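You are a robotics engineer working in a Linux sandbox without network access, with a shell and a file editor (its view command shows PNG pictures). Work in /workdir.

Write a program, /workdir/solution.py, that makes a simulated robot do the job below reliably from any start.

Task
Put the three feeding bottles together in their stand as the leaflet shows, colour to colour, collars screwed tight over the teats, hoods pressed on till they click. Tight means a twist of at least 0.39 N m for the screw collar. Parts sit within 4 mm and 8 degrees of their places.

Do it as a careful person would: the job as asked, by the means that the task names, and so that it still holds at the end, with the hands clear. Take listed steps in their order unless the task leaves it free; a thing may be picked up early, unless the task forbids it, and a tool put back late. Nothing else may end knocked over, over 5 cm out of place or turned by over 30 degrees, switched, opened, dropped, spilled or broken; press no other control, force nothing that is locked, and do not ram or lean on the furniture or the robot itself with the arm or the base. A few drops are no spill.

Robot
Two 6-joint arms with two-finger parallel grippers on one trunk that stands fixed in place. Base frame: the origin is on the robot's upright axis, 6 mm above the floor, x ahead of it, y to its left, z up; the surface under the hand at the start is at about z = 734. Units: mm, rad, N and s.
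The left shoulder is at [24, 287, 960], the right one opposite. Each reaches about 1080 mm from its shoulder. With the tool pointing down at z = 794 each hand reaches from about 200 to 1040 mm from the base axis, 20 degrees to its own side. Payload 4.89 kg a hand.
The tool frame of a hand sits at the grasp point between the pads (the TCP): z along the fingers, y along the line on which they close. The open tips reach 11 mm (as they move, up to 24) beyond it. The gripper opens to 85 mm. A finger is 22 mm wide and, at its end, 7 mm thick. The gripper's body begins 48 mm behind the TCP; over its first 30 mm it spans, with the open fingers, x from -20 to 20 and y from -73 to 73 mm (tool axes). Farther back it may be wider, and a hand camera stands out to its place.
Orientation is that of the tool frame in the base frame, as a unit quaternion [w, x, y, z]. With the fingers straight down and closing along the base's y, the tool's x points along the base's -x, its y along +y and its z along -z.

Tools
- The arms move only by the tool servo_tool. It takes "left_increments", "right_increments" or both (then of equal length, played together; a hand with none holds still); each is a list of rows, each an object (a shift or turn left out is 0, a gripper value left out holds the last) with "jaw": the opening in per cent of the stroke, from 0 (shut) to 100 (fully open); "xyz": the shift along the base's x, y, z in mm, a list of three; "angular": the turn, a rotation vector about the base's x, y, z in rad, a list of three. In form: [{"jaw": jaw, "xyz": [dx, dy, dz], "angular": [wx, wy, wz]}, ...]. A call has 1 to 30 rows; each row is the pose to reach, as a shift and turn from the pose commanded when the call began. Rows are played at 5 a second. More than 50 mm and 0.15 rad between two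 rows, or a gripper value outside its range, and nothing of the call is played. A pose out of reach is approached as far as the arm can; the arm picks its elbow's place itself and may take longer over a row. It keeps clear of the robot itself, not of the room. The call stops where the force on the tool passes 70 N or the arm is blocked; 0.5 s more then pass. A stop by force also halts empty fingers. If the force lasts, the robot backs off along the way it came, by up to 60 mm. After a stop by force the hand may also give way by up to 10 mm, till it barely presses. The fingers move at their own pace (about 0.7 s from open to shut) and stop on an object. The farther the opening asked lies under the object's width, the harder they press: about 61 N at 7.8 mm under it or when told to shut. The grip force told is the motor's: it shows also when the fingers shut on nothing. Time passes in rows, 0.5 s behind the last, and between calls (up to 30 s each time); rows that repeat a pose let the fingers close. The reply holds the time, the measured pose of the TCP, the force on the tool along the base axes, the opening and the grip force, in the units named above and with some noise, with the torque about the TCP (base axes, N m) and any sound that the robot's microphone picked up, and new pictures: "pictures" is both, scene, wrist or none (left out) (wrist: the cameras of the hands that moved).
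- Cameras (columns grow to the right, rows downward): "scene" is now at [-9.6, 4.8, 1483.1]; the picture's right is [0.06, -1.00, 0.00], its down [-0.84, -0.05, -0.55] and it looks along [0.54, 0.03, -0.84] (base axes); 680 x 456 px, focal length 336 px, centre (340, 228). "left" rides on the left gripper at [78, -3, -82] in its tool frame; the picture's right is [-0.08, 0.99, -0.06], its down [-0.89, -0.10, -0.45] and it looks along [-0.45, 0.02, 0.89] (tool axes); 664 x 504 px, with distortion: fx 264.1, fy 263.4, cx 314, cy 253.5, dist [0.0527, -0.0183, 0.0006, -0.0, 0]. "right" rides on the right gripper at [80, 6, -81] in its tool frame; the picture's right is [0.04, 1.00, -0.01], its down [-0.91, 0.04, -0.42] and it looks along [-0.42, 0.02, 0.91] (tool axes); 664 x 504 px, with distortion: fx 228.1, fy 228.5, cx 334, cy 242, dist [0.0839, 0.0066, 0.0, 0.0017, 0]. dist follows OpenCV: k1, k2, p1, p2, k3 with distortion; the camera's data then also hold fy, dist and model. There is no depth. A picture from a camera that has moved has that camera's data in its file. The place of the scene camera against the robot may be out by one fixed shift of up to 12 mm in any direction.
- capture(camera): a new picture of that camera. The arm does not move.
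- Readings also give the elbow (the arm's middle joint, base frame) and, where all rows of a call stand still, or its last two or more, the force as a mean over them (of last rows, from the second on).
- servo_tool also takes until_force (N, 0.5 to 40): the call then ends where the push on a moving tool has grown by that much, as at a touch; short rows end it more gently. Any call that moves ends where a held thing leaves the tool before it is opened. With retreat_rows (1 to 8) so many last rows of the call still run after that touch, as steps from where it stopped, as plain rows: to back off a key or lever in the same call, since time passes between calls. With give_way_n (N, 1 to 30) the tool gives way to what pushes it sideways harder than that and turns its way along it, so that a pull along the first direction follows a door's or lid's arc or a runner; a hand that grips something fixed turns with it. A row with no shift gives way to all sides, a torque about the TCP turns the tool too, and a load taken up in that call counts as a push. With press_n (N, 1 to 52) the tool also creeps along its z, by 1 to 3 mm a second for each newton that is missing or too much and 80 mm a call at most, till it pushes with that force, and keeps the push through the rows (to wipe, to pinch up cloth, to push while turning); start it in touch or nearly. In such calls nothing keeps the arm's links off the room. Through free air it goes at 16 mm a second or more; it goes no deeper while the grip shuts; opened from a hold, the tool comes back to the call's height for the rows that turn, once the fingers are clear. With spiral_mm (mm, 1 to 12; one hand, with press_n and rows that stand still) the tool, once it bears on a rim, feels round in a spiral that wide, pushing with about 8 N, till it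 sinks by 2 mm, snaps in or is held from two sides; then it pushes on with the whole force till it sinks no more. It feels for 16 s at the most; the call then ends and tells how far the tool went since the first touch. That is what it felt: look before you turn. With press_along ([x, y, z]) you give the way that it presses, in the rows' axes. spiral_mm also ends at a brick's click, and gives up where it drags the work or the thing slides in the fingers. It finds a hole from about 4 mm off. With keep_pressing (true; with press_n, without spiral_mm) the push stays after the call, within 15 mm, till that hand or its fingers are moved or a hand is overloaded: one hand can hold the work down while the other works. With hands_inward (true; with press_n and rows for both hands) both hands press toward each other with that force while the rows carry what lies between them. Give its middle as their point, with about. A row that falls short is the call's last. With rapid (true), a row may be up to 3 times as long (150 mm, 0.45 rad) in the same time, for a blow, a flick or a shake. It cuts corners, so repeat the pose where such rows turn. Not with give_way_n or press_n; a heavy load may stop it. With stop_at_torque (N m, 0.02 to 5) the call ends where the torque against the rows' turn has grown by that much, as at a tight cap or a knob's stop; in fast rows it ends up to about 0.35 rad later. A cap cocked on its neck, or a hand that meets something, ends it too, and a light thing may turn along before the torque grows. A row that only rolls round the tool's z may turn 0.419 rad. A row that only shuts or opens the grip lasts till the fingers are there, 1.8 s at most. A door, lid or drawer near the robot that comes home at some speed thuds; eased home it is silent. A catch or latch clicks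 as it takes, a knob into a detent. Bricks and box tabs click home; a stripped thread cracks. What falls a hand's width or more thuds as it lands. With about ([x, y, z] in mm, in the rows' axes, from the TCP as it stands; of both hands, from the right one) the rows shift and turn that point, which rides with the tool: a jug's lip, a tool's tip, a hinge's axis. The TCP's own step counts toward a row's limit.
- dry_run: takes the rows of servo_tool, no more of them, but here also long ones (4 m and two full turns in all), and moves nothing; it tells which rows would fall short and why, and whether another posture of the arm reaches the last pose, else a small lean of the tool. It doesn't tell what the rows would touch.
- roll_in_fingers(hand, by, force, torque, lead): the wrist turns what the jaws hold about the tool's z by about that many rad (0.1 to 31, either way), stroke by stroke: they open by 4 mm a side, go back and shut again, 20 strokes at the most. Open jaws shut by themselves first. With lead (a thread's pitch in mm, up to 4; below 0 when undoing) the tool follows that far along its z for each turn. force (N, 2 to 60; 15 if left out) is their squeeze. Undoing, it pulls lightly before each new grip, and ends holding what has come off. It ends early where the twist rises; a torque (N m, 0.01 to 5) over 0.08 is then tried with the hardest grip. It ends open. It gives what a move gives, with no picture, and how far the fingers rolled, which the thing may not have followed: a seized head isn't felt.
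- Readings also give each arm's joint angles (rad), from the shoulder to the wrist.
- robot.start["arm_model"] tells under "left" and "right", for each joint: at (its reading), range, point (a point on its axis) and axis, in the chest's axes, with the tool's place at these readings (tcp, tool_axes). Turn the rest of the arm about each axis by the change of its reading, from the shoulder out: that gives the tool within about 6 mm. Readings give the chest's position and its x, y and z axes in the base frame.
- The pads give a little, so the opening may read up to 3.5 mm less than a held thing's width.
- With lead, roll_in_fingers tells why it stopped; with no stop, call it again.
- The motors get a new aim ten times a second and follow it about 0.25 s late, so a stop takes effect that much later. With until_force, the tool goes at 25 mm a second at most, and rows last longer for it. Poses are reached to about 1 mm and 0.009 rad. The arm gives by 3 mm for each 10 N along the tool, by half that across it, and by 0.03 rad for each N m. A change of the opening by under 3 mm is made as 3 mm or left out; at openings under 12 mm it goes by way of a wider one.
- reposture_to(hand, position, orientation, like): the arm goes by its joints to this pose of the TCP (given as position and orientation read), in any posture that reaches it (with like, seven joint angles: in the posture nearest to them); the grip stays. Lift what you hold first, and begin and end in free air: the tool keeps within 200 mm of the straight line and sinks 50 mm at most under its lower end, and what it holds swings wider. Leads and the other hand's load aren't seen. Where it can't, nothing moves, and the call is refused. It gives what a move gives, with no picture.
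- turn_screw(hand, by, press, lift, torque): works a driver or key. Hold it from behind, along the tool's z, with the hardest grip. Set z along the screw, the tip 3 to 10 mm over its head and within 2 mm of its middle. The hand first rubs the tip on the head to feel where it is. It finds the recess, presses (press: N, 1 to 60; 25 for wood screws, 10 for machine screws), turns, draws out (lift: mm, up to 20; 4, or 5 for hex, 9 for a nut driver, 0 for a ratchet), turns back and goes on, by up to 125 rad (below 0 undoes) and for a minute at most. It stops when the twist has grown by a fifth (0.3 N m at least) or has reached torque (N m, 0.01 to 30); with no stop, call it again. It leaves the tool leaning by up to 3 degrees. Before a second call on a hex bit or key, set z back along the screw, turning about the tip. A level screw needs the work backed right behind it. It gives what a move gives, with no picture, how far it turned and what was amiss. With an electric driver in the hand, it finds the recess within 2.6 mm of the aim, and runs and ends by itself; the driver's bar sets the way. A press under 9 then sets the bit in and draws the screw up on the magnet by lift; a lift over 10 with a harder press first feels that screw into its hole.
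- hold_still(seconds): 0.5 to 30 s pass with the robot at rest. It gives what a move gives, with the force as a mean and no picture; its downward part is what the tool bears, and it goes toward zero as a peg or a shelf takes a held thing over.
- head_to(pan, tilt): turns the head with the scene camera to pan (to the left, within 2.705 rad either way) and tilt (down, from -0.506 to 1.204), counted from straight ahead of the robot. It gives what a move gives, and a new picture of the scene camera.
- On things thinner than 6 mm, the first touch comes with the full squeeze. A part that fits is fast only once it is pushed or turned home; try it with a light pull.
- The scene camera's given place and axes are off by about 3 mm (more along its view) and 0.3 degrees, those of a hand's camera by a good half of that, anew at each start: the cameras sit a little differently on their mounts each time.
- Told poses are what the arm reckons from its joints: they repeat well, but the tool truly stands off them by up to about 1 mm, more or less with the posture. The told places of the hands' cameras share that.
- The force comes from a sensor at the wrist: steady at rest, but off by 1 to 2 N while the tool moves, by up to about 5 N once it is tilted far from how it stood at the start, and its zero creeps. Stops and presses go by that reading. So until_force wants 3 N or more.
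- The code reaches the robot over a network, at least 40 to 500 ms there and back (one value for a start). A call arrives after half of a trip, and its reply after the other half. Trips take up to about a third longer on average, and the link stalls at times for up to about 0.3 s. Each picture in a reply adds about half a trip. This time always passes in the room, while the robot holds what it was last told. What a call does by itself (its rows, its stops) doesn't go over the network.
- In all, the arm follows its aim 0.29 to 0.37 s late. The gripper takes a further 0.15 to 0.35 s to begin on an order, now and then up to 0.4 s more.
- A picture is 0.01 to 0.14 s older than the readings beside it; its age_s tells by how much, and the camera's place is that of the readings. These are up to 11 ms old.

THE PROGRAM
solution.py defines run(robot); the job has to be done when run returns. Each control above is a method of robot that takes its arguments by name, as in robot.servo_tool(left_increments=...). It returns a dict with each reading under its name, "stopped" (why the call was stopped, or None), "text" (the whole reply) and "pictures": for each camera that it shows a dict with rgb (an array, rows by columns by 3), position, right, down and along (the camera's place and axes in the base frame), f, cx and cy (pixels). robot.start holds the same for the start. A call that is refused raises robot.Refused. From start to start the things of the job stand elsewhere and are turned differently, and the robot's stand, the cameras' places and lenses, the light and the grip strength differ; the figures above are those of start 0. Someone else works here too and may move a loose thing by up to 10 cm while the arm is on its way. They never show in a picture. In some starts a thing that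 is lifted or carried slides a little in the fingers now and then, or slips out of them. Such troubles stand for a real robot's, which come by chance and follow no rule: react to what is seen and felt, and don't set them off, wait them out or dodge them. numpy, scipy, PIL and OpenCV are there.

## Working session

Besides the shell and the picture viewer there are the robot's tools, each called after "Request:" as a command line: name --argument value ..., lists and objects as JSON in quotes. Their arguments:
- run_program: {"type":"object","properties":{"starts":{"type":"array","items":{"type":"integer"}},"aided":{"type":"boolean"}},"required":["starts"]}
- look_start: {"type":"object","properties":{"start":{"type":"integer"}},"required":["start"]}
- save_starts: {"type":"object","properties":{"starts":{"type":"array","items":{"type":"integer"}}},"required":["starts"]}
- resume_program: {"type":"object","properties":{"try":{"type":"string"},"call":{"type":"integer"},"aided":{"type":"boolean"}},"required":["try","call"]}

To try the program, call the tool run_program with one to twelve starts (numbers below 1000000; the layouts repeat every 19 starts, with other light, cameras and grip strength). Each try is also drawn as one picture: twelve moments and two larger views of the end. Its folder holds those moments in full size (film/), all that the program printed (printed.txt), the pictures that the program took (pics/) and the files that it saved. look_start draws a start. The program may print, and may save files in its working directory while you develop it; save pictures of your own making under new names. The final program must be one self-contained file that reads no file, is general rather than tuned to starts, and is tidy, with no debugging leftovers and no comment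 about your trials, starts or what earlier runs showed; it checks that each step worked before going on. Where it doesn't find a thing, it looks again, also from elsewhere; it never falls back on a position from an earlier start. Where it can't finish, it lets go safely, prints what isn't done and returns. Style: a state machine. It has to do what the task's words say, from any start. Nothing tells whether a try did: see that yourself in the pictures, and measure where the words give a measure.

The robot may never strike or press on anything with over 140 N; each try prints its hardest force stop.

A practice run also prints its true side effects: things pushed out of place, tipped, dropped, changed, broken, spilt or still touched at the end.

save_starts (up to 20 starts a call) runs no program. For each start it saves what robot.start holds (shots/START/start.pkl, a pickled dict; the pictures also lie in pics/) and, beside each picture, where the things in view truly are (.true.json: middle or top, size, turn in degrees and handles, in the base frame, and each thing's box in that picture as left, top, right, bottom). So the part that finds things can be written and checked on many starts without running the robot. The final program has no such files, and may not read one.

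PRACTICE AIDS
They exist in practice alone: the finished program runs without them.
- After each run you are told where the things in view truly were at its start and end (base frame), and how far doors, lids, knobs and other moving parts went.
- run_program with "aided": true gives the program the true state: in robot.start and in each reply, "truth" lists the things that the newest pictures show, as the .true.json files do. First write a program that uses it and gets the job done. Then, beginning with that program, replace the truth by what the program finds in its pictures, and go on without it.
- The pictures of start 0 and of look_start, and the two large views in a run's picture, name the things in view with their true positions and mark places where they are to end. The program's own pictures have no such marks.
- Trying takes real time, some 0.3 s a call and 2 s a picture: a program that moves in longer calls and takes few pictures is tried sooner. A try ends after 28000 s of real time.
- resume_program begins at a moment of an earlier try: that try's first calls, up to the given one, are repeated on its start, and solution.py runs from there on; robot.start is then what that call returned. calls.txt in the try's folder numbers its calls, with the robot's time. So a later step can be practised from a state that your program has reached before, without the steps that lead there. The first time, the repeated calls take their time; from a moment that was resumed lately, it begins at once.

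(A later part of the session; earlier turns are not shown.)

```bash
cd /workdir && cat src/60_*; cat dev/footer.py dev/build.sh
```

```text
# ---------------------------------------------------------------- the job

class State(Enum):
    FIND_STAND = auto()
    SURVEY = auto()
    CHOOSE = auto()
    PICK = auto()
    SET_DOWN = auto()
    SEAT = auto()
    TIGHTEN = auto()
    CLICK = auto()
    RECOVER = auto()
    INSPECT = auto()
    END = auto()


class Job:
    """The state machine. Each state is a method that does its step, checks it and names the next state.

    A check that fails raises Setback, which leads to RECOVER: the hands come clear, the
    bench is looked over afresh, and the work goes on from what is seen.
    """
    SETBACKS, PICKS = 20, 45

    def __init__(self, robot):
        self.robot = robot
        readings = dict(robot.start)
        self.arms = [Arm(robot, side, readings) for side in ("left", "right")]
        self.bench = Bench()
        self.step = self.colour = self.part = None
        self.setbacks = self.picks = 0

    def run(self):
        state = State.FIND_STAND
        while state is not State.END:
            try:
                state = getattr(self, state.name.lower())()
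            except (Setback, self.robot.Refused) as setback:
                print(f"{state.name.lower()}: {setback}")
                self.setbacks += 1
                state = State.RECOVER if self.setbacks <= self.SETBACKS else State.END
        self.end()

    # ---- moves and looks that the states share

    def other(self, arm):
        return self.arms[arm is self.arms[0]]

    def travel(self, arm, goal):
        arm.follow(self.bench.route(arm, arm.within_reach(goal), self.other(arm)))

    def park(self, arm):
        rest = Hand.at([420.0, -560.0 * arm.linkage.inwards, self.bench.table + 320], 0.0, gap=arm.hand.gap)
        if np.linalg.norm(rest.position - arm.hand.position) > 40:
            self.travel(arm, rest)

    def look_over(self, arm, place):
        """A wide view from high up."""
        self.park(self.other(arm))
        self.travel(arm, Hand.at(at_height(place, self.bench.table + 290), 0.0, gap=arm.hand.gap))
        return arm.look()

    def look_down(self, arm, point, yaw, ahead=58.0):
        """A close view of a point, with the fingers so far ahead of it."""
        self.travel(arm, Hand.at(point + ahead * heading(yaw) + 60 * UP, yaw, gap=arm.hand.gap))
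        return arm.look()

    def let_go(self, arm, gap):
        """Open the fingers and draw them back."""
        arm.ease()
        arm.open_to(gap)
        arm.move(arm.hand.shifted(40 * unit(UP - arm.hand.axes[2])), step=14.0)

    def track_stand(self, view):
        values, share = fit_outlines(StandModel(), [view], self.bench.stand.values(), [4, 4, 0, 0.03, 0], (6, 3, 2))
        if share < 0.35:
            raise Setback("the stand is not where it was")
        self.bench.stand = Stand.of(values)

    def locate(self, part, views, spread=(3, 3, 0, 0, 0, 0)):
        seen, share = PartModel(part).fit(views, spread)
        if share < 0.45:
            raise Setback(f"the {part.colour} {part.kind} is not where it should be")
        return seen

    def base_of(self, step, colour, view):
        """Where a step's part has to go, going by what it sits on."""
        place = self.bench.place(step, colour)
        if step == "bottle":
            return place
        below = self.locate(self.bench.place(STEPS[STEPS.index(step) - 1], colour), [view])
        return replace(place, foot=at_height(below.foot, place.foot[2]))

    # ---- finding things

    def find_stand(self):
        """Find the stand, and from it the table's height, the parts' scale and the cameras' errors."""
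        self.bench.stand = None
        for arm in self.arms:
            arm.move(replace(arm.hand, position=at_height(arm.hand.position, TABLE_GUESS + 330)))
            self.park(arm)
        for pan, tilt in ((0.0, 0.95), (0.4, 0.85), (-0.4, 0.85)):
            scene = View(self.robot.head_to(pan=pan, tilt=tilt)["pictures"]["scene"])
            for guess in stand_guesses(scene, np.array([620.0, 0.0, TABLE_GUESS]), (360, 500)):
                self.bench.stand, self.bench.leaflet = guess, find_leaflet(scene, guess)
                arms = sorted(self.arms, key=lambda arm: level_distance(arm.linkage.base, guess.foot))
                if self.calibrate(arms[0], rough=True) and self.calibrate(arms[1], rough=False):
                    return State.SURVEY
        self.bench.stand = None
        raise Setback("the stand is not in sight")

    def calibrate(self, arm, rough):
        """Look at the stand from five sides and fit it together with the camera's mount."""
        self.park(self.other(arm))
        stand, views = self.bench.stand, []
        middle = arm.linkage.azimuth(Hand.at(stand.foot, 0.0))
        for turn, ahead, height, pitch in ((0, 30, 200, 0), (-1.5, 30, 130, 0), (0, -70, 130, 0.5),
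                                           (1.5, 30, 130, 0), (2.7, 30, 160, 0)):
            self.travel(arm, Hand.at(stand.foot + ahead * heading(middle + turn) + height * UP, middle + turn, pitch))
            views.append(arm.look())
        if rough:
            stand = triangulate_stand(views, stand)
        spread = [10, 10, 10, 0.1, 0.05] if rough else [2, 2, 0.2, 0.01, 0.001]
        values, share = fit_outlines(StandModel(), views, [*stand.values(), *np.zeros(6)],
                                     spread + [2, 2, 3, 0.004, 0.004, 0.004], (8, 5, 3, 2, 2))
        if share > 0.6:
            self.bench.stand, arm.mount_error = Stand.of(values), values[5:]
        return share > 0.6

    def survey(self):
        """Find the loose parts, from further places for as long as one is missing."""
        bench, views = self.bench, []
        for places in (((-20, 90), (130, 330), (-90, 310)), ((-200, 60), (-60, 540), (200, 540), (260, 130))):
            for arm in sorted(self.arms, key=lambda arm: level_distance(arm.hand.position, bench.stand.foot)):
                views += [self.look_over(arm, bench.stand.foot + (x, -y * arm.linkage.inwards, 0)) for x, y in places]
            bench.loose = find_parts(bench.wanted(), views, bench.stand, bench.fitted())
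            if len(bench.loose) == len(bench.wanted()):
                break
        if bench.area is None:
            places = [thing.foot[:2] for thing in [*bench.loose, bench.stand]]
            bench.area = cv2.convexHull(np.float32(places))
        return State.CHOOSE

    def inspect(self):
        """See how far each bottle has truly got."""
        bench = self.bench
        arm = min(self.arms, key=lambda arm: abs(level_distance(arm.linkage.base, bench.stand.foot) - 550))
        view = self.look_over(arm, bench.stand.foot + (30, 0, 0))
        guesses = [bench.stand] + stand_guesses(view, bench.stand.foot, (160, 160), [bench.stand.scale])
        stand, share = max((match_stand(view, guess, [20, 20, 0, 0.2, 0]) for guess in guesses), key=lambda fit: fit[1])
        if share < 0.35:
            raise Setback("the stand is not in sight")
        bench.stand = stand
        for colour in COLOURS:
            top = bench.stand.well(colour, 150.0)
            yaw = arm.linkage.azimuth(Hand.at(top, 0.0))
            view = self.look_down(arm, top, yaw)
            bench.progress[colour] = self.progress_seen(colour, view)
        return State.SURVEY if bench.wanted() else State.CHOOSE if bench.pending() else State.END

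    def progress_seen(self, colour, view):
        believed = self.bench.progress[colour]
        for index in reversed(range(min(believed + 1, len(STEPS)))):
            if index == believed and STEPS[index] not in SHAPES:
                continue
            place = self.bench.place(STEPS[index], colour)
            seen, share = PartModel(place).fit([view], (3, 3, 0, 0, 0, 0), (5, 3, 2))
            if share > 0.55 and level_distance(seen.foot, place.foot) < 4:
                return index + 1
        return 0

    def choose(self):
        """Take the next step in the leaflet's order, with the part and the arm that suit it best."""
        bench = self.bench
        if not bench.pending():
            return State.INSPECT
        self.step, self.colour = bench.pending()[0]
        if self.step not in SHAPES:
            return State[self.step.upper()]
        ways = [(bench.carry_merit(arm, part, place) + 4 * (arm is self.arm), arm, part, colour)
                for step, colour in bench.pending() if step == self.step for place in [bench.place(step, colour)]
                for part in bench.loose if (part.kind, part.colour) == (place.kind, place.colour) for arm in self.arms]
        merit, *way = max(ways, key=first, default=(-np.inf,))
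        if not np.isfinite(merit):
            self.setbacks += 8
            raise Setback(f"no {self.step} for the {self.colour} bottle is in sight and in reach")
        self.arm, self.part, self.colour = way
        self.picks += 1
        return State.PICK if self.picks <= self.PICKS else State.END

    # ---- handling parts

    def pick(self):
        arm, bench, rough = self.arm, self.bench, self.part
        self.park(self.other(arm))
        arm.open_to(open_gap(rough))
        part = self.examine(arm, rough)
        bench.loose[bench.loose.index(rough)] = part
        merit, grasp = bench.best_grasp(arm, part)
        if not np.isfinite(merit):
            return State.CHOOSE
        self.travel(arm, grasp)
        if arm.feel_to(grasp) > 5 and arm.feel_to(grasp) > 5:
            raise Setback("the fingers met something on their way down")
        self.close_on(arm, part)
        bench.loose.remove(part)
        arm.move(arm.hand.shifted(25 * UP), step=13.0)
        place = bench.place(self.step, self.colour)
        direct = part.kind == self.step and abs(upright_pitch(arm.load)) < 0.3
        return State.SEAT if direct and bench.best_delivery(arm, arm.load, place)[0] > -20 else State.SET_DOWN

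    def examine(self, arm, rough):
        """The exact pose of a loose part, from two close views, and from two more if it has tipped."""
        top, yaw = at_height(rough.middle, rough.extent(1)), self.bench.best_grasp(arm, rough)[1].yaw
        views = [self.look_down(arm, top, yaw, ahead) for ahead in (58.0, -15.0)]
        part = closest_pose(rough, views, self.bench.stand)
        if part is not None and part.tilt > 0.1:
            top, middle = at_height(part.middle, part.extent(1)), arm.linkage.azimuth(arm.hand)
            views += [self.look_down(arm, top, middle + turn, -10.0) for turn in (-1.5, 1.5)]
            part = closest_pose(part, views, self.bench.stand)
        if part is None:
            raise Setback(f"the {rough.colour} {rough.kind} is not where it was")
        return part

    @staticmethod
    def close_on(arm, part):
        """Grip a part: a hard one firmly, a teat only till it gives a little."""
        for gap in (33 * part.scale, 21 * part.scale) if part.kind == "teat" else (0.0,):
            arm.grip(gap)
            if arm.reading("gripper_force") > 4:
                break
        if arm.reading("gripper_force") < 2.5 or arm.hand.gap < 0.8 * part.radius:
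            raise Setback(f"the fingers missed the {part.kind}")
        arm.take_up(part)

    def set_down(self):
        """Stand the load on a free spot: to right it, to hand it on, or to have it out of the way."""
        arm, bench = self.arm, self.bench
        seat = bench.stand.well(self.colour)
        goal = bench.free_spot(arm, [taker for taker in self.arms if reaches(taker, seat)] or self.arms)
        self.travel(arm, goal)
        arm.feel_to(goal.shifted(12 * UP))
        arm.feel_to(goal.shifted(-10 * UP), step=2.0)
        part = carried(arm.load, arm.hand)
        bench.loose.append(part.resting(at_height(part.middle, bench.table), UP if part.tilt < 0.6 else part.axis))
        self.let_go(arm, goal.gap)
        return State.CHOOSE

    def seat(self):
        """Bring the load over its place, lower it by feel, and let go once it is down."""
        arm, bench = self.arm, self.bench
        place = bench.place(self.step, self.colour)
        yaw = bench.best_delivery(arm, arm.load, place)[1].yaw
        for _ in range(4):
            view = self.look_down(arm, delivering(arm.load, place.foot, yaw, 0.0).position, yaw)
            self.track_stand(view)
            place = self.base_of(self.step, self.colour, view)
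            load = seen_in_hand(arm.load, view)
            if load is None or abs(upright_pitch(load)) > 0.3:
                break
            arm.load = load
            goal = delivering(load, place.foot, yaw)
            self.travel(arm, goal)
            arm.feel_to(goal.shifted((31 if self.step == "bottle" else 15) * UP))
            if has_slid(load, arm.look()):
                continue
            if self.lower_in(arm, goal):
                bench.progress[self.colour] += 1 + (self.step == "hood" and arm.heard_snap)
                self.let_go(arm, goal.gap)
                self.check_seated(arm, place, yaw)
                return State.CHOOSE
            arm.move(arm.hand.shifted(40 * UP), step=14.0)
        return State.SET_DOWN

    def lower_in(self, arm, goal):
        """Lower the load until it bears, feeling round if it meets a rim. Returns whether it got down."""
        arm.heard_snap = False
        arm.feel_to(goal.shifted(-6 * UP), step=2.0)
        if arm.hand.position[2] - goal.position[2] > 3:
            arm.press(9, 3, spiral_mm=3)
        if self.step == "hood" and not arm.heard_snap and arm.hand.position[2] - goal.position[2] < 3:
            arm.press(25, 6)
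        return arm.hand.position[2] - goal.position[2] < (5 if self.step == "bottle" else 3)

    def check_seated(self, arm, place, yaw):
        view = self.look_down(arm, place.foot + place.height * UP, yaw)
        if level_distance(self.locate(place, [view]).foot, place.foot) > 3:
            raise Setback(f"the {place.kind} sits off its place")

    # ---- screwing and pressing

    def tighten(self):
        """Hold the bottle from the side with one hand and screw its collar down with the other."""
        bench, collar = self.bench, self.bench.place("collar", self.colour)
        plan = self.plan_screwing(collar)
        if plan is None:
            return self.make_room(collar)
        holder, turner = plan.holder, plan.turner
        self.park(turner)
        holder.open_to(plan.hold.gap)
        view = self.look_down(holder, collar.foot + 50 * UP, holder.linkage.azimuth(Hand.at(collar.foot, 0.0)))
        self.track_stand(view)
        hold = plan.hold.shifted(self.locate(collar, [view]).foot - collar.foot)
        self.travel(holder, hold)
        if holder.feel_to(hold) > 4 and holder.feel_to(hold) > 4:
            raise Setback("the holding hand met something on its way down")
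        holder.grip(0.0)
        if abs(holder.hand.gap - 2 * collar.radius) > 7:
            raise Setback("the holding hand missed the bottle")
        turner.open_to(open_gap(collar))
        twist = self.screw(turner, collar, plan)
        self.let_go(turner, open_gap(collar))
        self.park(turner)
        holder.open_to(hold.gap)
        holder.move(holder.hand.shifted(110 * UP), step=14.0)
        if twist < TIGHT_ENOUGH:
            raise Setback(f"the {self.colour} collar took only {twist:.2f} N m")
        bench.progress[self.colour] += 1
        return State.CHOOSE

    def plan_screwing(self, collar):
        """The best plan that the holding arm can follow."""
        for plan in self.bench.screwing_plans(self.arms, self.colour, self.bench.things(but=collar))[:12]:
            holder = plan.holder
            poses = holder.line(holder.hand, plan.hold.shifted(140 * UP))[::-3][::-1] + [plan.hold]
            reply = self.robot.dry_run(**{f"{holder.side}_increments": holder.rows_to(poses)})
            if "short" not in reply["text"]:
                return plan
        return None

    def make_room(self, collar):
        """Go on by moving the loose part nearest to the bottle out of the holding hand's way."""
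        raise Setback(f"there is no room to hold the {self.colour} bottle")

    def screw(self, arm, collar, plan):
        """Turn a collar clockwise, stroke by stroke, until it is tight. Returns the twist that it took."""
        middle = plan.yaw - plan.stroke / 2
        views = [self.look_down(arm, collar.foot + 40 * UP, middle, ahead) for ahead in (58.0, 0.0)]
        collar = self.locate(collar, views, (3, 3, 3, 0, 0, 0))
        home = self.bench.place("tighten", self.colour).foot[2]
        if arm.feel_to(end_grasp(collar, middle)) > 4 and arm.feel_to(end_grasp(collar, middle)) > 4:
            raise Setback("the turning hand met something on its way down")
        for _ in range(int(24 / plan.stroke)):
            start = end_grasp(collar, plan.yaw)
            arm.move(start)
            arm.move(start)
            rest = arm.reading("torque")[2]
            arm.grip(0.0)
            if abs(arm.hand.gap - 2 * collar.radius) > 7:
                raise Setback("the turning hand missed the collar")
            rows = [{"angular": [0.0, 0.0, -turn]} for turn in np.linspace(0, plan.stroke, 25)[1:]]
            stopped = arm.servo(rows, press_n=8, stop_at_torque=0.3)
            if stopped or arm.reading("torque")[2] - rest > 0.25:
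                twist = self.nip_up(arm, rest)
                if twist >= TIGHT_ENOUGH:
                    return twist
            arm.open_to(start.gap)
            sunk = max(home, collar.foot[2] - THREAD_PITCH * plan.stroke / (2 * np.pi))
            collar = replace(collar, foot=at_height(collar.foot, sunk))
        return 0.0

    @staticmethod
    def nip_up(arm, rest):
        """Turn on in small steps until the twist at rest is well over what is asked."""
        for _ in range(8):
            arm.servo([{"angular": [0.0, 0.0, 0.0]}] * 2)
            twist = arm.reading("torque")[2] - rest
            if twist >= TIGHT:
                break
            arm.servo([{"angular": [0.0, 0.0, -0.035]}])
        return twist

    def click(self):
        """Press on a hood's top with shut fingers until it clicks."""
        hood = self.bench.place("hood", self.colour)
        arm = self.arm = max(self.arms, key=lambda arm: self.bench.best_grasp(arm, hood)[0] + 8 * (arm is self.arm))
        yaw = self.bench.best_grasp(arm, hood)[1].yaw
        self.park(self.other(arm))
        arm.grip(0.0)
        view = self.look_down(arm, hood.foot + hood.height * UP, yaw)
        self.track_stand(view)
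        hood = self.locate(hood, [view])
        top = Hand.at(hood.foot + (hood.height + finger_reach(0.0)) * UP, yaw, gap=0.0)
        self.travel(arm, top)
        arm.heard_snap = False
        arm.feel_to(top.shifted(-8 * UP), step=2.5)
        for force in (35, 52):
            if not arm.heard_snap:
                arm.press(force, 10)
        self.let_go(arm, 0.0)
        self.bench.progress[self.colour] += 1
        return State.CHOOSE

    # ---- setbacks and the end

    def clear_hands(self):
        """Let go of anything that stands by itself and lift the hands, the upper one first."""
        for arm in sorted(self.arms, key=lambda arm: -arm.hand.position[2]):
            if arm.load is None and arm.reading("gripper_force") > 2:
                arm.ease()
                arm.open_to(arm.hand.gap + 14)
            if arm.load is None:
                self.park(arm)

    def recover(self):
        self.clear_hands()
        if self.bench.stand is None:
            return State.FIND_STAND
        return State.INSPECT

    def end(self):
        try:
            if self.arm.load is not None:
                self.set_down()
            self.clear_hands()
        except (Setback, self.robot.Refused) as setback:
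            print(f"end: {setback}")
        left = self.bench.pending()
        print("Not done: " + ", ".join(f"{step} ({colour})" for step, colour in left) if left else "Done.")


def run(robot):
    Job(robot).run()


# ======== dev footer: logging only ========
import pickle as _pk, time as _tm, traceback as _tb
np.set_printoptions(precision=1, suppress=True, linewidth=220)
_LOG = open('log.txt', 'w'); _G = {'n': 0, 'truth': None, 't': 0, 'rec': []}
_NAME = {'bottle': 'feeding bottle', 'teat': 'latex teat', 'collar': 'screw collar', 'hood': 'teat hood'}
def _log(*a): print(_G['n'], 't%.0f' % _G['t'], *a, file=_LOG, flush=True)
def _err(part):
    T = [t for t in _G['truth'] or [] if t['name'] == _NAME[part.kind]]
    if not T: return ''
    t = min(T, key=lambda t: np.linalg.norm(t['centre'] - part.middle))
    return 'ERR %s truetilt %s' % (part.middle - t['centre'], t['tilt'])
def _ps(p): return 'None' if p is None else '%s %s %s tilt %.1f %s' % (p.colour, p.kind, p.middle, np.degrees(p.tilt), _err(p))
class _Proxy:
    def __init__(s, r): s.r = r; s.start = r.start; s.Refused = r.Refused; s.hook = None
    def __getattr__(s, name):
        def call(**k):
            if s.hook:
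                r = s.hook(name, k)
                if r is not None: return r
            _G['n'] += 1
            try: r = getattr(s.r, name)(**k)
            except s.Refused as e: _log('  REFUSED', name, e); raise
            _G['t'] = r.get('time', _G['t'])
            if r.get('pictures') and r.get('truth') is not None: _G['truth'] = r['truth']
            _G['rec'].append((name, k, {**r, 'pictures': {c: {a: b for a, b in p.items() if a != 'rgb'} for c, p in (r.get('pictures') or {}).items()}}))
            ex = [l[:110] for l in r['text'].split('\n') if not l.startswith(('time', 'left_', 'right_', 'chest', 'head pan', 'truth')) and 'joints allow' not in l]
            ex = ['TOUCH' if 'changed by as much' in l else l for l in ex]
            h = 'left' if 'left_increments' in k else 'right'
            o = {a: b for a, b in k.items() if 'increments' not in a and a != 'press_along'}; rows = k.get(h + '_increments', [])
            if name == 'servo_tool': _log('   .', h[0], len(rows), 'jaw' * ('jaw' in rows[0]), o or '', np.array(r[h + '_position']), 'F', np.array(r[h + '_contact_force']), 'Tz', r[h + '_torque'][2], 'g', r[h + '_finger_gap'], r[h + '_gripper_force'], 'j7', r[h + '_joint angles'][6], *ex)
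            else: _log('   .', name, *ex)
            return r
        return call
def _wrap(owner, name, after):
    f = owner[name] if isinstance(owner, dict) else owner.__dict__[name]
    static = isinstance(f, staticmethod); g = f.__func__ if static else f
    def w(*a, **k):
        r = g(*a, **k); after(r, *a); return r
    if isinstance(owner, dict): owner[name] = w
    else: setattr(owner, name, staticmethod(w) if static else w)
def _state(name):
    f = getattr(Job, name)
    def w(self):
        if name != 'choose': _log('==', name.upper(), self.step, self.colour, self.arm.side)
        try: return f(self)
        except Setback as e: _log('!! SETBACK', e); raise
    setattr(Job, name, w)
for _s in State: _state(_s.name.lower())
_wrap(globals(), 'fit_outlines', lambda r, *a: _G.update(share=round(r[1], 2)))
_wrap(Job, 'calibrate', lambda r, s, arm, *a: _log('calib', arm.side, _G['share'], s.bench.stand.foot, '%.3f' % s.bench.stand.scale, arm.mount_error[:3], [(t['centre'], t['foot_top_z'], round(t['size'][0] / 280, 3)) for t in _G['truth'] or [] if 'stand' in t['name']]))
_wrap(globals(), 'find_parts', lambda r, w, views, *a: [_log('found', _ps(p), '%.2f' % likeness(p, views)) for p in r] + [_log('found', len(r), 'of', len(w))])
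_wrap(globals(), 'closest_pose', lambda r, p, views, *a: _log('pose', _ps(r), r and '%.2f' % PartModel(r).fit(views, [.01] * 6, (2,))[1]))
_wrap(globals(), 'seen_in_hand', lambda r, l, v: _log('inhand', r and (r.foot - l.foot, 'pitch %.1f' % np.degrees(upright_pitch(r)), _err(carried(r, v.hand)), '%.2f' % fit_in_hand(r, v, np.zeros(3), (2,))[0])))
_wrap(globals(), 'has_slid', lambda r, l, v: _log('slid', r, _G['share'], _err(carried(l, v.hand))))
_wrap(Job, 'locate', lambda r, s, p, *a: _log('locate', _ps(r), 'shift', r.foot - p.foot, _G['share']))
_wrap(Job, 'track_stand', lambda r, s, v: _log('stand', s.bench.stand.foot, _G['share']))
_wrap(Job, 'lower_in', lambda r, s, arm, goal: _log('lowered', r, arm.hand.position - goal.position, 'snap' * arm.heard_snap))
_wrap(Job, 'screw', lambda r, *a: _log('TWIST %.2f' % r))
_wrap(Job, 'progress_seen', lambda r, s, c, *a: _log('progress', c, s.bench.progress[c], '->', r, _G['share']))
def run(robot):
    p = _Proxy(robot); t0 = _tm.process_time(); _G['truth'] = robot.start.get('truth')
    try:
        job = Job(p)
        if '_inject' in globals(): p.hook = _inject(job, p)
        job.run()
    except Exception:
        _log(_tb.format_exc()); print(_tb.format_exc()[-600:])
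    finally:
        _log('cpu', round(_tm.process_time() - t0), 'TRUTH', [(t['name'][-6:], t['centre'], t['tilt'], t['foot_top_z']) for t in _G['truth'] or []])
        _pk.dump(({k: v for k, v in robot.start.items() if k != 'pictures'}, _G['rec']), open('rec.pkl', 'wb'))
#!/bin/bash
# build.sh [dev|inject|final]
cd /workdir; cat src/*.py > dev/sol.py
case "$1" in
 dev) cat dev/sol.py dev/footer.py > solution.py;;
 inject) cat dev/sol.py dev/footer.py dev/inject.py > solution.py;;
 final) cp dev/sol.py solution.py;;
esac
python3 -m py_compile dev/sol.py
```

```bash
cd /workdir && cat dev/lib.py dev/data.py; ls runs/014_start0 runs/014_start0/pics | head -30; ls runs/014_start0/pics | wc -l; grep -v '    \. ' runs/014_start0/log.txt | cut -c1-200 | head -190
```

```text
import sys,pickle,json,time; sys.path.insert(0,'/workdir/dev')
from sol import *
import sol
from data import shots
np.set_printoptions(precision=2,suppress=True,linewidth=200)
KIND={'feeding bottle':'bottle','latex teat':'teat','screw collar':'collar','teat hood':'hood'}
def qaxes(q): return Rotation.from_quat([*q[1:],q[0]]).as_matrix().T
def views(starts,tags):
    cal=pickle.load(open('/workdir/keep/cal.pkl','rb'))
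    for s in starts:
        for m in shots(f'/workdir/keep/c{s}',tags):
            if m['cam']=='scene': continue
            c=cal[s,m['cam']]
            m['view']=View(m['pic'],Hand(np.array(m['p']),qaxes(m['q']),m['gap']),c[5:]); m['cal']=c; m['start']=s
            yield m
def colour_of(part,view):
    if part.kind=='teat': return 'amber'
    l=PartModel(part).outlines(np.zeros(6),view)[0]
    if len(l.points)==0: return 'pink'
    px=view.project(l.points-2*l.outwards)
    return max(COLOURS,key=lambda c:view.sample(view.tint(c),px).mean())
def true_part(t,m):
    k=KIND[t['name']]; s=m['cal'][4]; z=t['centre'][2]-SHAPES[k].height*s/2
    if abs(z-m['cal'][2])<2.5: z=m['cal'][2]
    p=Part(k,'amber',s,np.array([*t['centre'][:2],z])); p.colour=colour_of(p,m['view']); return p
def crop(m,part,extra=(),size=280):
    v=m['view']; c=v.project(part.middle); r=v.pixels_per_mm(part.middle)*np.hypot(part.radius,part.height/2)*1.35; k=size/2/r
    im=cv2.warpAffine(m['pic']['rgb'],np.array([[k,0,size/2-k*c[0]],[0,k,size/2-k*c[1]]]),(size,size),flags=cv2.INTER_CUBIC)[...,::-1].copy()
    for p,col in ((part,(0,255,255)),*[(e,(255,255,255)) for e in extra]):
        for q in v.project(PartModel(p).outlines(np.zeros(6),v)[0].points): cv2.circle(im,tuple(np.int32(16*((q-c)*k+size/2))),14,col,-1,cv2.LINE_AA,4)
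    return im
def sheet(ims,path,cols=6):
    ims=list(ims)
    while len(ims)%cols: ims.append(ims[0]*0)
    cv2.imwrite(path,np.vstack([np.hstack(ims[i:i+cols]) for i in range(0,len(ims),cols)]))
import json, glob, cv2, numpy as np
def shots(d, want=None):
    meta=json.load(open(d+'/meta.json')); files={c:sorted(glob.glob(f'{d}/pics/*_{c}.json'),key=lambda f:int(f.split('/')[-1].split('_')[0]))[1:] for c in('left','right','scene')}
    idx={c:0 for c in files}
    for m in meta:
        f=files[m['cam']][idx[m['cam']]]; idx[m['cam']]+=1
        if want and not any(m['tag'].startswith(w) for w in want): continue
        p=json.load(open(f)); assert np.allclose(p['position'],m['cpos'],atol=0.2)
        p['rgb']=cv2.imread(f[:-4]+'png')[...,::-1].copy(); m['pic']=p; m['file']=f[:-4]+'png'
        yield m
runs/014_start0:
calls.txt
film
film.png
log.txt
pics
printed.txt
rec.pkl
solution.py

runs/014_start0/pics:
000_left.json
000_left.png
000_right.json
000_right.png
000_scene.json
000_scene.png
006_scene.json
006_scene.png
009_left.json
009_left.png
012_left.json
012_left.png
015_left.json
015_left.png
018_left.json
018_left.png
020_left.json
020_left.png
026_right.json
262
0 t0 == FIND_STAND None None left
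15 t38 calib left 0.94 [534.3  11.8 733.5] 1.014 [-0.5  1.2  1.7] [([534.0, 12.0, 748.0], [734.0, 762.0], 1.014)]
26 t71 calib right 0.97 [534.7  12.  733.9] 1.013 [ 2.1 -1.8  1.8] [([534.0, 12.0, 748.0], [734.0, 762.0], 1.014)]
26 t71 == SURVEY None None left
40 t105 found pink hood [615.8 124.9 757.4] tilt 0.0 ERR [-1.2 -0.1  0.4] truetilt 0 0.95
40 t105 found blue hood [ 414.5 -284.8  757.4] tilt 0.0 ERR [0.5 0.2 0.4] truetilt 0 0.95
40 t105 found amber teat [423.5 200.5 757.4] tilt 0.0 ERR [-0.5  0.5  0.4] truetilt 0 0.95
40 t105 found green hood [ 408.  -178.3  757.4] tilt 0.0 ERR [-0.  -0.3  0.4] truetilt 0 0.95
40 t105 found amber teat [550.2 356.7 757.4] tilt 0.0 ERR [ 0.2 -0.3  0.4] truetilt 0 0.95
40 t105 found green collar [ 579.4 -211.6  745.7] tilt 0.0 ERR [-0.6 -0.6  0.7] truetilt 0 0.92
40 t105 found blue bottle [338.5 104.9 782.1] tilt 0.0 ERR [-0.5 -0.1  0.1] truetilt 0 0.92
40 t105 found blue collar [ 551.9 -280.3  745.7] tilt 0.0 ERR [-0.1 -0.3  0.7] truetilt 0 0.90
40 t105 found green bottle [439.4 453.3 782.1] tilt 0.0 ERR [0.4 0.3 0.1] truetilt 0 0.90
40 t105 found pink bottle [672.3 296.4 782.1] tilt 0.0 ERR [0.3 0.4 0.1] truetilt 0 0.90
40 t105 found amber teat [ 301.1 -246.3  757.4] tilt 0.0 ERR [ 0.1 -0.3  0.4] truetilt 0 0.81
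40 t105 found pink collar [ 291.6 -327.7  745.7] tilt 0.0 ERR [ 0.6 -0.7  0.7] truetilt 0 0.75
40 t105 found 12 of 12
40 t105 == PICK bottle blue left
45 t127 pose blue bottle [339.1 105.1 782.1] tilt 0.0 ERR [0.1 0.1 0.1] truetilt 0 1.00
49 t135 == SEAT bottle blue left
51 t139 stand [534.7  11.8 733.9] 0.77
51 t139 inhand (array([-0.9,  0.1, -0.2]), 'pitch -0.1', 'ERR [0.2 0.3 0.2] truetilt 0', '0.98')
54 t147 slid False 0.99 ERR [ 0.2 -0.3  0.3] truetilt 0
55 t152 lowered True [ 0.4 -0.2  0.5] 
59 t158 locate blue bottle [533.7   7.5 788.1] tilt 0.0 ERR [0.7 0.5 0.1] truetilt 0 shift [-0.3  0.7  0. ] 0.9
59 t158 == PICK bottle pink left
63 t166 pose pink bottle [672.4 296.1 782.1] tilt 0.0 ERR [0.4 0.1 0.1] truetilt 0 1.00
67 t174 == SEAT bottle pink left
69 t180 stand [534.9  12.1 733.9] 0.86
69 t180 inhand (array([-0.6,  0.3,  0.8]), 'pitch -0.2', 'ERR [ 0.3  0.5 -0.6] truetilt 1', '0.96')
72 t188 slid False 0.94 ERR [ 0.2  0.1 -0.8] truetilt 1
73 t193 lowered True [ 0.2  0.1 -0.3] 
77 t199 locate pink bottle [624.9  -5.2 788.1] tilt 0.0 ERR [-0.1 -0.2  0.1] truetilt 0 shift [0.4 0.5 0. ] 0.95
77 t199 == PICK bottle green left
81 t207 pose green bottle [438.9 453.2 782.1] tilt 0.0 ERR [-0.1  0.2  0.1] truetilt 0 0.99
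85 t215 == SEAT bottle green left
87 t220 stand [534.3  11.7 733.9] 0.66
87 t220 inhand (array([-0.6, -0.1,  0.5]), 'pitch -0.3', 'ERR [ 0.2  0.2 -0.2] truetilt 0', '0.99')
90 t226 slid False 0.98 ERR [ 0.1 -0.6 -0.1] truetilt 1
91 t231 lowered True [ 0.3 -0.  -0.3] 
95 t237 locate green bottle [442.7  19.8 788.1] tilt 0.0 ERR [0.7 0.8 0.1] truetilt 0 shift [-0.6  0.4  0. ] 0.91
95 t237 == PICK teat green left
100 t249 pose amber teat [ 301.4 -245.7  757.4] tilt 0.0 ERR [0.4 0.3 0.4] truetilt 0 1.00
105 t259 == SEAT teat green left
107 t263 stand [534.3  11.7 733.9] 0.62
107 t263 locate green bottle [442.5  19.6 788.1] tilt 0.0 ERR [0.5 0.6 0.1] truetilt 0 shift [-0.8  0.2  0. ] 0.91
107 t263 inhand (array([-0.2, -0. ,  0.5]), 'pitch -0.3', 'ERR [ 0.2 -0.2 -0.5] truetilt 1', '0.93')
110 t268 slid False 0.87 ERR [-0.3 -0.4 -0.5] truetilt 0
111 t272 lowered True [ 0.7 -0.  -0.8] 
115 t278 locate amber teat [442.7  19.9 854. ] tilt 0.0 ERR [-0.3 -0.1 -0. ] truetilt 0 shift [0.2 0.2 0. ] 1.0
115 t278 == PICK teat blue left
119 t285 pose amber teat [424.1 200.4 757.4] tilt 0.0 ERR [0.1 0.4 0.4] truetilt 0 1.00
124 t296 == SEAT teat blue left
126 t300 stand [534.4  11.8 733.9] 0.74
126 t300 locate blue bottle [533.5   7.4 788.1] tilt 0.0 ERR [0.5 0.4 0.1] truetilt 0 shift [-0.2  0.6  0. ] 0.95
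126 t300 inhand (array([ 0.6, -0.2,  1.1]), 'pitch 1.8', 'ERR [ 0.3 -0.4 -1. ] truetilt 0', '0.77')
129 t305 slid False 0.92 ERR [ 0.2 -0.4 -1.4] truetilt 2
130 t308 lowered True [ 0.6  0.2 -1.5] 
134 t315 locate amber teat [533.7   8.2 854. ] tilt 0.0 ERR [-0.3  0.2 -0. ] truetilt 0 shift [0.2 0.8 0. ] 0.9
134 t315 == PICK teat pink left
138 t322 pose amber teat [550.2 356.6 757.4] tilt 0.0 ERR [ 0.2 -0.4  0.4] truetilt 0 1.00
143 t333 == SEAT teat pink left
145 t338 stand [534.7  11.8 733.9] 0.81
145 t338 locate pink bottle [625.   -5.3 788.1] tilt 0.0 ERR [-0.  -0.3  0.1] truetilt 0 shift [0.7 0.7 0. ] 0.95
145 t338 inhand (array([-0.6, -0.1,  1.4]), 'pitch 1.1', 'ERR [ 1.   0.1 -1.5] truetilt 0', '0.70')
148 t343 slid False 0.71 ERR [ 1.3 -0.3 -1.2] truetilt 1
149 t347 lowered True [ 0.4 -0.  -1.8] 
153 t353 locate amber teat [624.6  -5.  854. ] tilt 0.0 ERR [-0.4  0.  -0. ] truetilt 0 shift [-0.3  0.4  0. ] 1.0
153 t353 == PICK collar pink left
158 t363 pose pink collar [ 291.4 -327.4  745.7] tilt 0.0 ERR [ 0.4 -0.4  0.7] truetilt 0 0.96
162 t372 == SEAT collar pink left
164 t378 stand [534.7  12.  733.9] 0.73
164 t378 locate amber teat [624.7  -4.9 854. ] tilt 0.0 ERR [-0.3  0.1 -0. ] truetilt 0 shift [0.4 1.  0. ] 1.0
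164 t378 inhand (array([-0.3, -0.1,  1.3]), 'pitch -0.6', 'ERR [ 0.4 -0.7 -0.9] truetilt 0', '0.88')
167 t384 slid False 0.77 ERR [ 0.8  0.4 -1.1] truetilt 1
168 t388 lowered True [ 0.2  0.1 -0.6] 
172 t394 locate pink collar [623.1  -3.7 843.5] tilt 0.0 ERR [0.1 0.3 0.5] truetilt 0 shift [-1.6  1.1  0. ] 0.96
172 t394 == PICK collar blue left
176 t402 pose blue collar [ 552.1 -279.7  745.7] tilt 0.0 ERR [0.1 0.3 0.7] truetilt 0 0.93
180 t411 == SEAT collar blue left
182 t415 stand [534.8  12.  733.9] 0.6
182 t415 locate amber teat [534.2   8.2 854. ] tilt 0.0 ERR [ 0.2  0.2 -0. ] truetilt 0 shift [0.1 1.2 0. ] 1.0
182 t415 inhand (array([-1.5, -0.3,  2. ]), 'pitch -3.0', 'ERR [ 0.5 -0.2 -2. ] truetilt 0', '0.69')
185 t422 slid False 0.66 ERR [ 0.3 -0.6 -1.3] truetilt 3
186 t426 lowered True [ 0.1 -0.5 -1.1] 
190 t432 locate blue collar [531.7   9.8 843.5] tilt 0.0 ERR [ 0.7 -0.2  0.5] truetilt 0 shift [-2.4  1.6  0. ] 0.56
190 t432 == PICK collar green left
194 t439 pose green collar [ 579.7 -211.2  745.7] tilt 0.0 ERR [-0.3 -0.2  0.7] truetilt 0 0.95
198 t449 == SEAT collar green left
200 t453 stand [534.1  12.  733.9] 0.54
200 t453 locate amber teat [442.6  20.1 854. ] tilt 0.0 ERR [ 0.6  0.1 -0. ] truetilt 0 shift [-0.5  0.3  0. ] 1.0
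200 t453 inhand (array([-1. , -0.2,  1.2]), 'pitch -0.7', 'ERR [ 0.7 -0.6 -1.6] truetilt 0', '0.77')
203 t460 slid False 0.68 ERR [ 0.4  0.  -1.4] truetilt 0
204 t463 lowered True [ 0.2 -0.3 -0.7] 
208 t469 locate green collar [441.5  20.8 843.5] tilt 0.0 ERR [ 0.5 -0.2  0.5] truetilt 0 shift [-1.2  0.7  0. ] 0.54
208 t469 == TIGHTEN tighten pink left
213 t484 stand [534.5  11.7 733.9] 0.66
213 t484 locate pink collar [623.   -3.4 843.5] tilt 0.0 ERR [1.  0.6 0.5] truetilt 0 shift [-0.7  2.4  0. ] 0.94
220 t506 locate pink collar [622.6  -3.2 843.1] tilt 0.0 ERR [-0.4 -0.2  0.1] truetilt 0 shift [-1.1  2.6 -0.5] 0.82
230 t528 TWIST 0.73
235 t540 == TIGHTEN tighten blue left
238 t546 stand [534.4  12.1 733.9] 0.62
238 t546 locate blue collar [531.6   9.8 843.5] tilt 0.0 ERR [ 0.6 -0.2  0.5] truetilt 0 shift [-2.2  3.1  0. ] 0.76
245 t568 locate blue collar [531.3   9.6 842.7] tilt 0.0 ERR [ 0.3 -0.4 -0.3] truetilt 0 shift [-2.5  2.8 -0.8] 0.64
328 t773 TWIST 0.97
333 t785 == TIGHTEN tighten green left
337 t796 stand [534.4  15.9 733.9] 0.63
337 t796 locate green collar [442.7  24.1 843.5] tilt 0.0 ERR [0.7 0.1 0.5] truetilt 0 shift [-0.7  4.5  0. ] 0.54
344 t816 locate green collar [442.8  24.9 843.9] tilt 0.0 ERR [-0.2 -0.1  0.9] truetilt 0 shift [-0.6  5.3  0.4] 0.69
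404 t988 TWIST 0.70
409 t1000 == PICK hood green left
413 t1007 pose green hood [ 408.1 -178.3  757.4] tilt 0.0 ERR [ 0.1 -0.3  0.4] truetilt 0 0.93
417 t1016 == SEAT hood green left
419 t1020 stand [534.7  16.4 733.9] 0.5
419 t1020 !! SETBACK the green collar is not where it should be
419 t1020 == RECOVER hood green left
419 t1020 == INSPECT hood green left
423 t1028 progress pink 4 -> 3 0.8
425 t1031 progress blue 4 -> 4 0.58
427 t1034 progress green 4 -> 0 0.27
427 t1034 == SURVEY hood green left
440 t1062 found blue hood [ 414.6 -284.7  757.4] tilt 0.0 ERR [0.6 0.3 0.4] truetilt 0 0.95
440 t1062 found pink hood [615.8 125.2 757.4] tilt 0.0 ERR [-1.2  0.2  0.4] truetilt 0 0.81
440 t1062 found 2 of 6
457 t1111 found blue hood [ 413.4 -285.   757.4] tilt 0.0 ERR [-0.6  0.   0.4] truetilt 0 0.95
457 t1111 found pink hood [615.8 124.9 757.4] tilt 0.0 ERR [-1.2 -0.1  0.4] truetilt 0 0.86
457 t1111 found amber teat [ 280.7 -621.9  747.1] tilt 113.0 ERR [-161.3 -645.9 -106.9] truetilt 0 0.68
457 t1111 found 3 of 6
457 t1111 !! SETBACK no bottle for the green bottle is in sight and in reach
457 t1111 == RECOVER bottle green left
457 t1111 == INSPECT bottle green left
461 t1136 progress pink 3 -> 3 0.82
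463 t1139 progress blue 4 -> 0 0.24
465 t1143 progress green 0 -> 0 0.27
465 t1143 == SURVEY bottle green left
478 t1170 found blue hood [ 414.1 -285.   757.4] tilt 0.0 ERR [0.1 0.  0.4] truetilt 0 0.95
478 t1170 found pink hood [615.9 125.3 757.4] tilt 0.0 ERR [-1.1  0.3  0.4] truetilt 0 0.81
478 t1170 found 2 of 9
495 t1222 found blue hood [ 413.5 -285.1  757.4] tilt 0.0 ERR [-0.5 -0.1  0.4] truetilt 0 0.95
495 t1222 found pink hood [615.9 125.1 757.4] tilt 0.0 ERR [-1.1  0.1  0.4] truetilt 0 0.86
495 t1222 found 2 of 9
495 t1222 !! SETBACK no bottle for the blue bottle is in sight and in reach
495 t1222 == RECOVER bottle blue left
495 t1222 == INSPECT bottle blue left
499 t1254 progress pink 3 -> 3 0.86
501 t1258 progress blue 0 -> 0 0.28
503 t1261 progress green 0 -> 0 0.54
503 t1261 == SURVEY bottle blue left
516 t1291 found blue hood [ 414.2 -285.1  757.4] tilt 0.0 ERR [ 0.2 -0.1  0.4] truetilt 0 0.95
516 t1291 found pink hood [616.1 125.2 757.4] tilt 0.0 ERR [-0.9  0.2  0.4] truetilt 0 0.83
516 t1291 found 2 of 9
533 t1344 found blue hood [ 413.5 -285.1  757.4] tilt 0.0 ERR [-0.5 -0.1  0.4] truetilt 0 0.95
533 t1344 found pink hood [616.  125.  757.4] tilt 0.0 ERR [-1.  -0.   0.4] truetilt 0 0.87
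533 t1344 found amber teat [ 282.1 -621.5  747.1] tilt 113.0 ERR [-159.9 -645.5 -106.9] truetilt 0 0.67
533 t1344 found 3 of 9
533 t1344 !! SETBACK no bottle for the blue bottle is in sight and in reach
533 t1344 == END bottle blue left
533 t1344 == SET_DOWN bottle blue left
539 t1384 cpu 127 TRUTH [(' stand', [535.0, 16.0, 748.0], 0, [734.0, 762.0]), ('bottle', [625.0, 1.0, 788.0], 0, [740.0, 836.0]), ('x teat', [625.0, 1.0, 854.0], 0, [830.0, 877.0]), ('bottle', [532.0,
```

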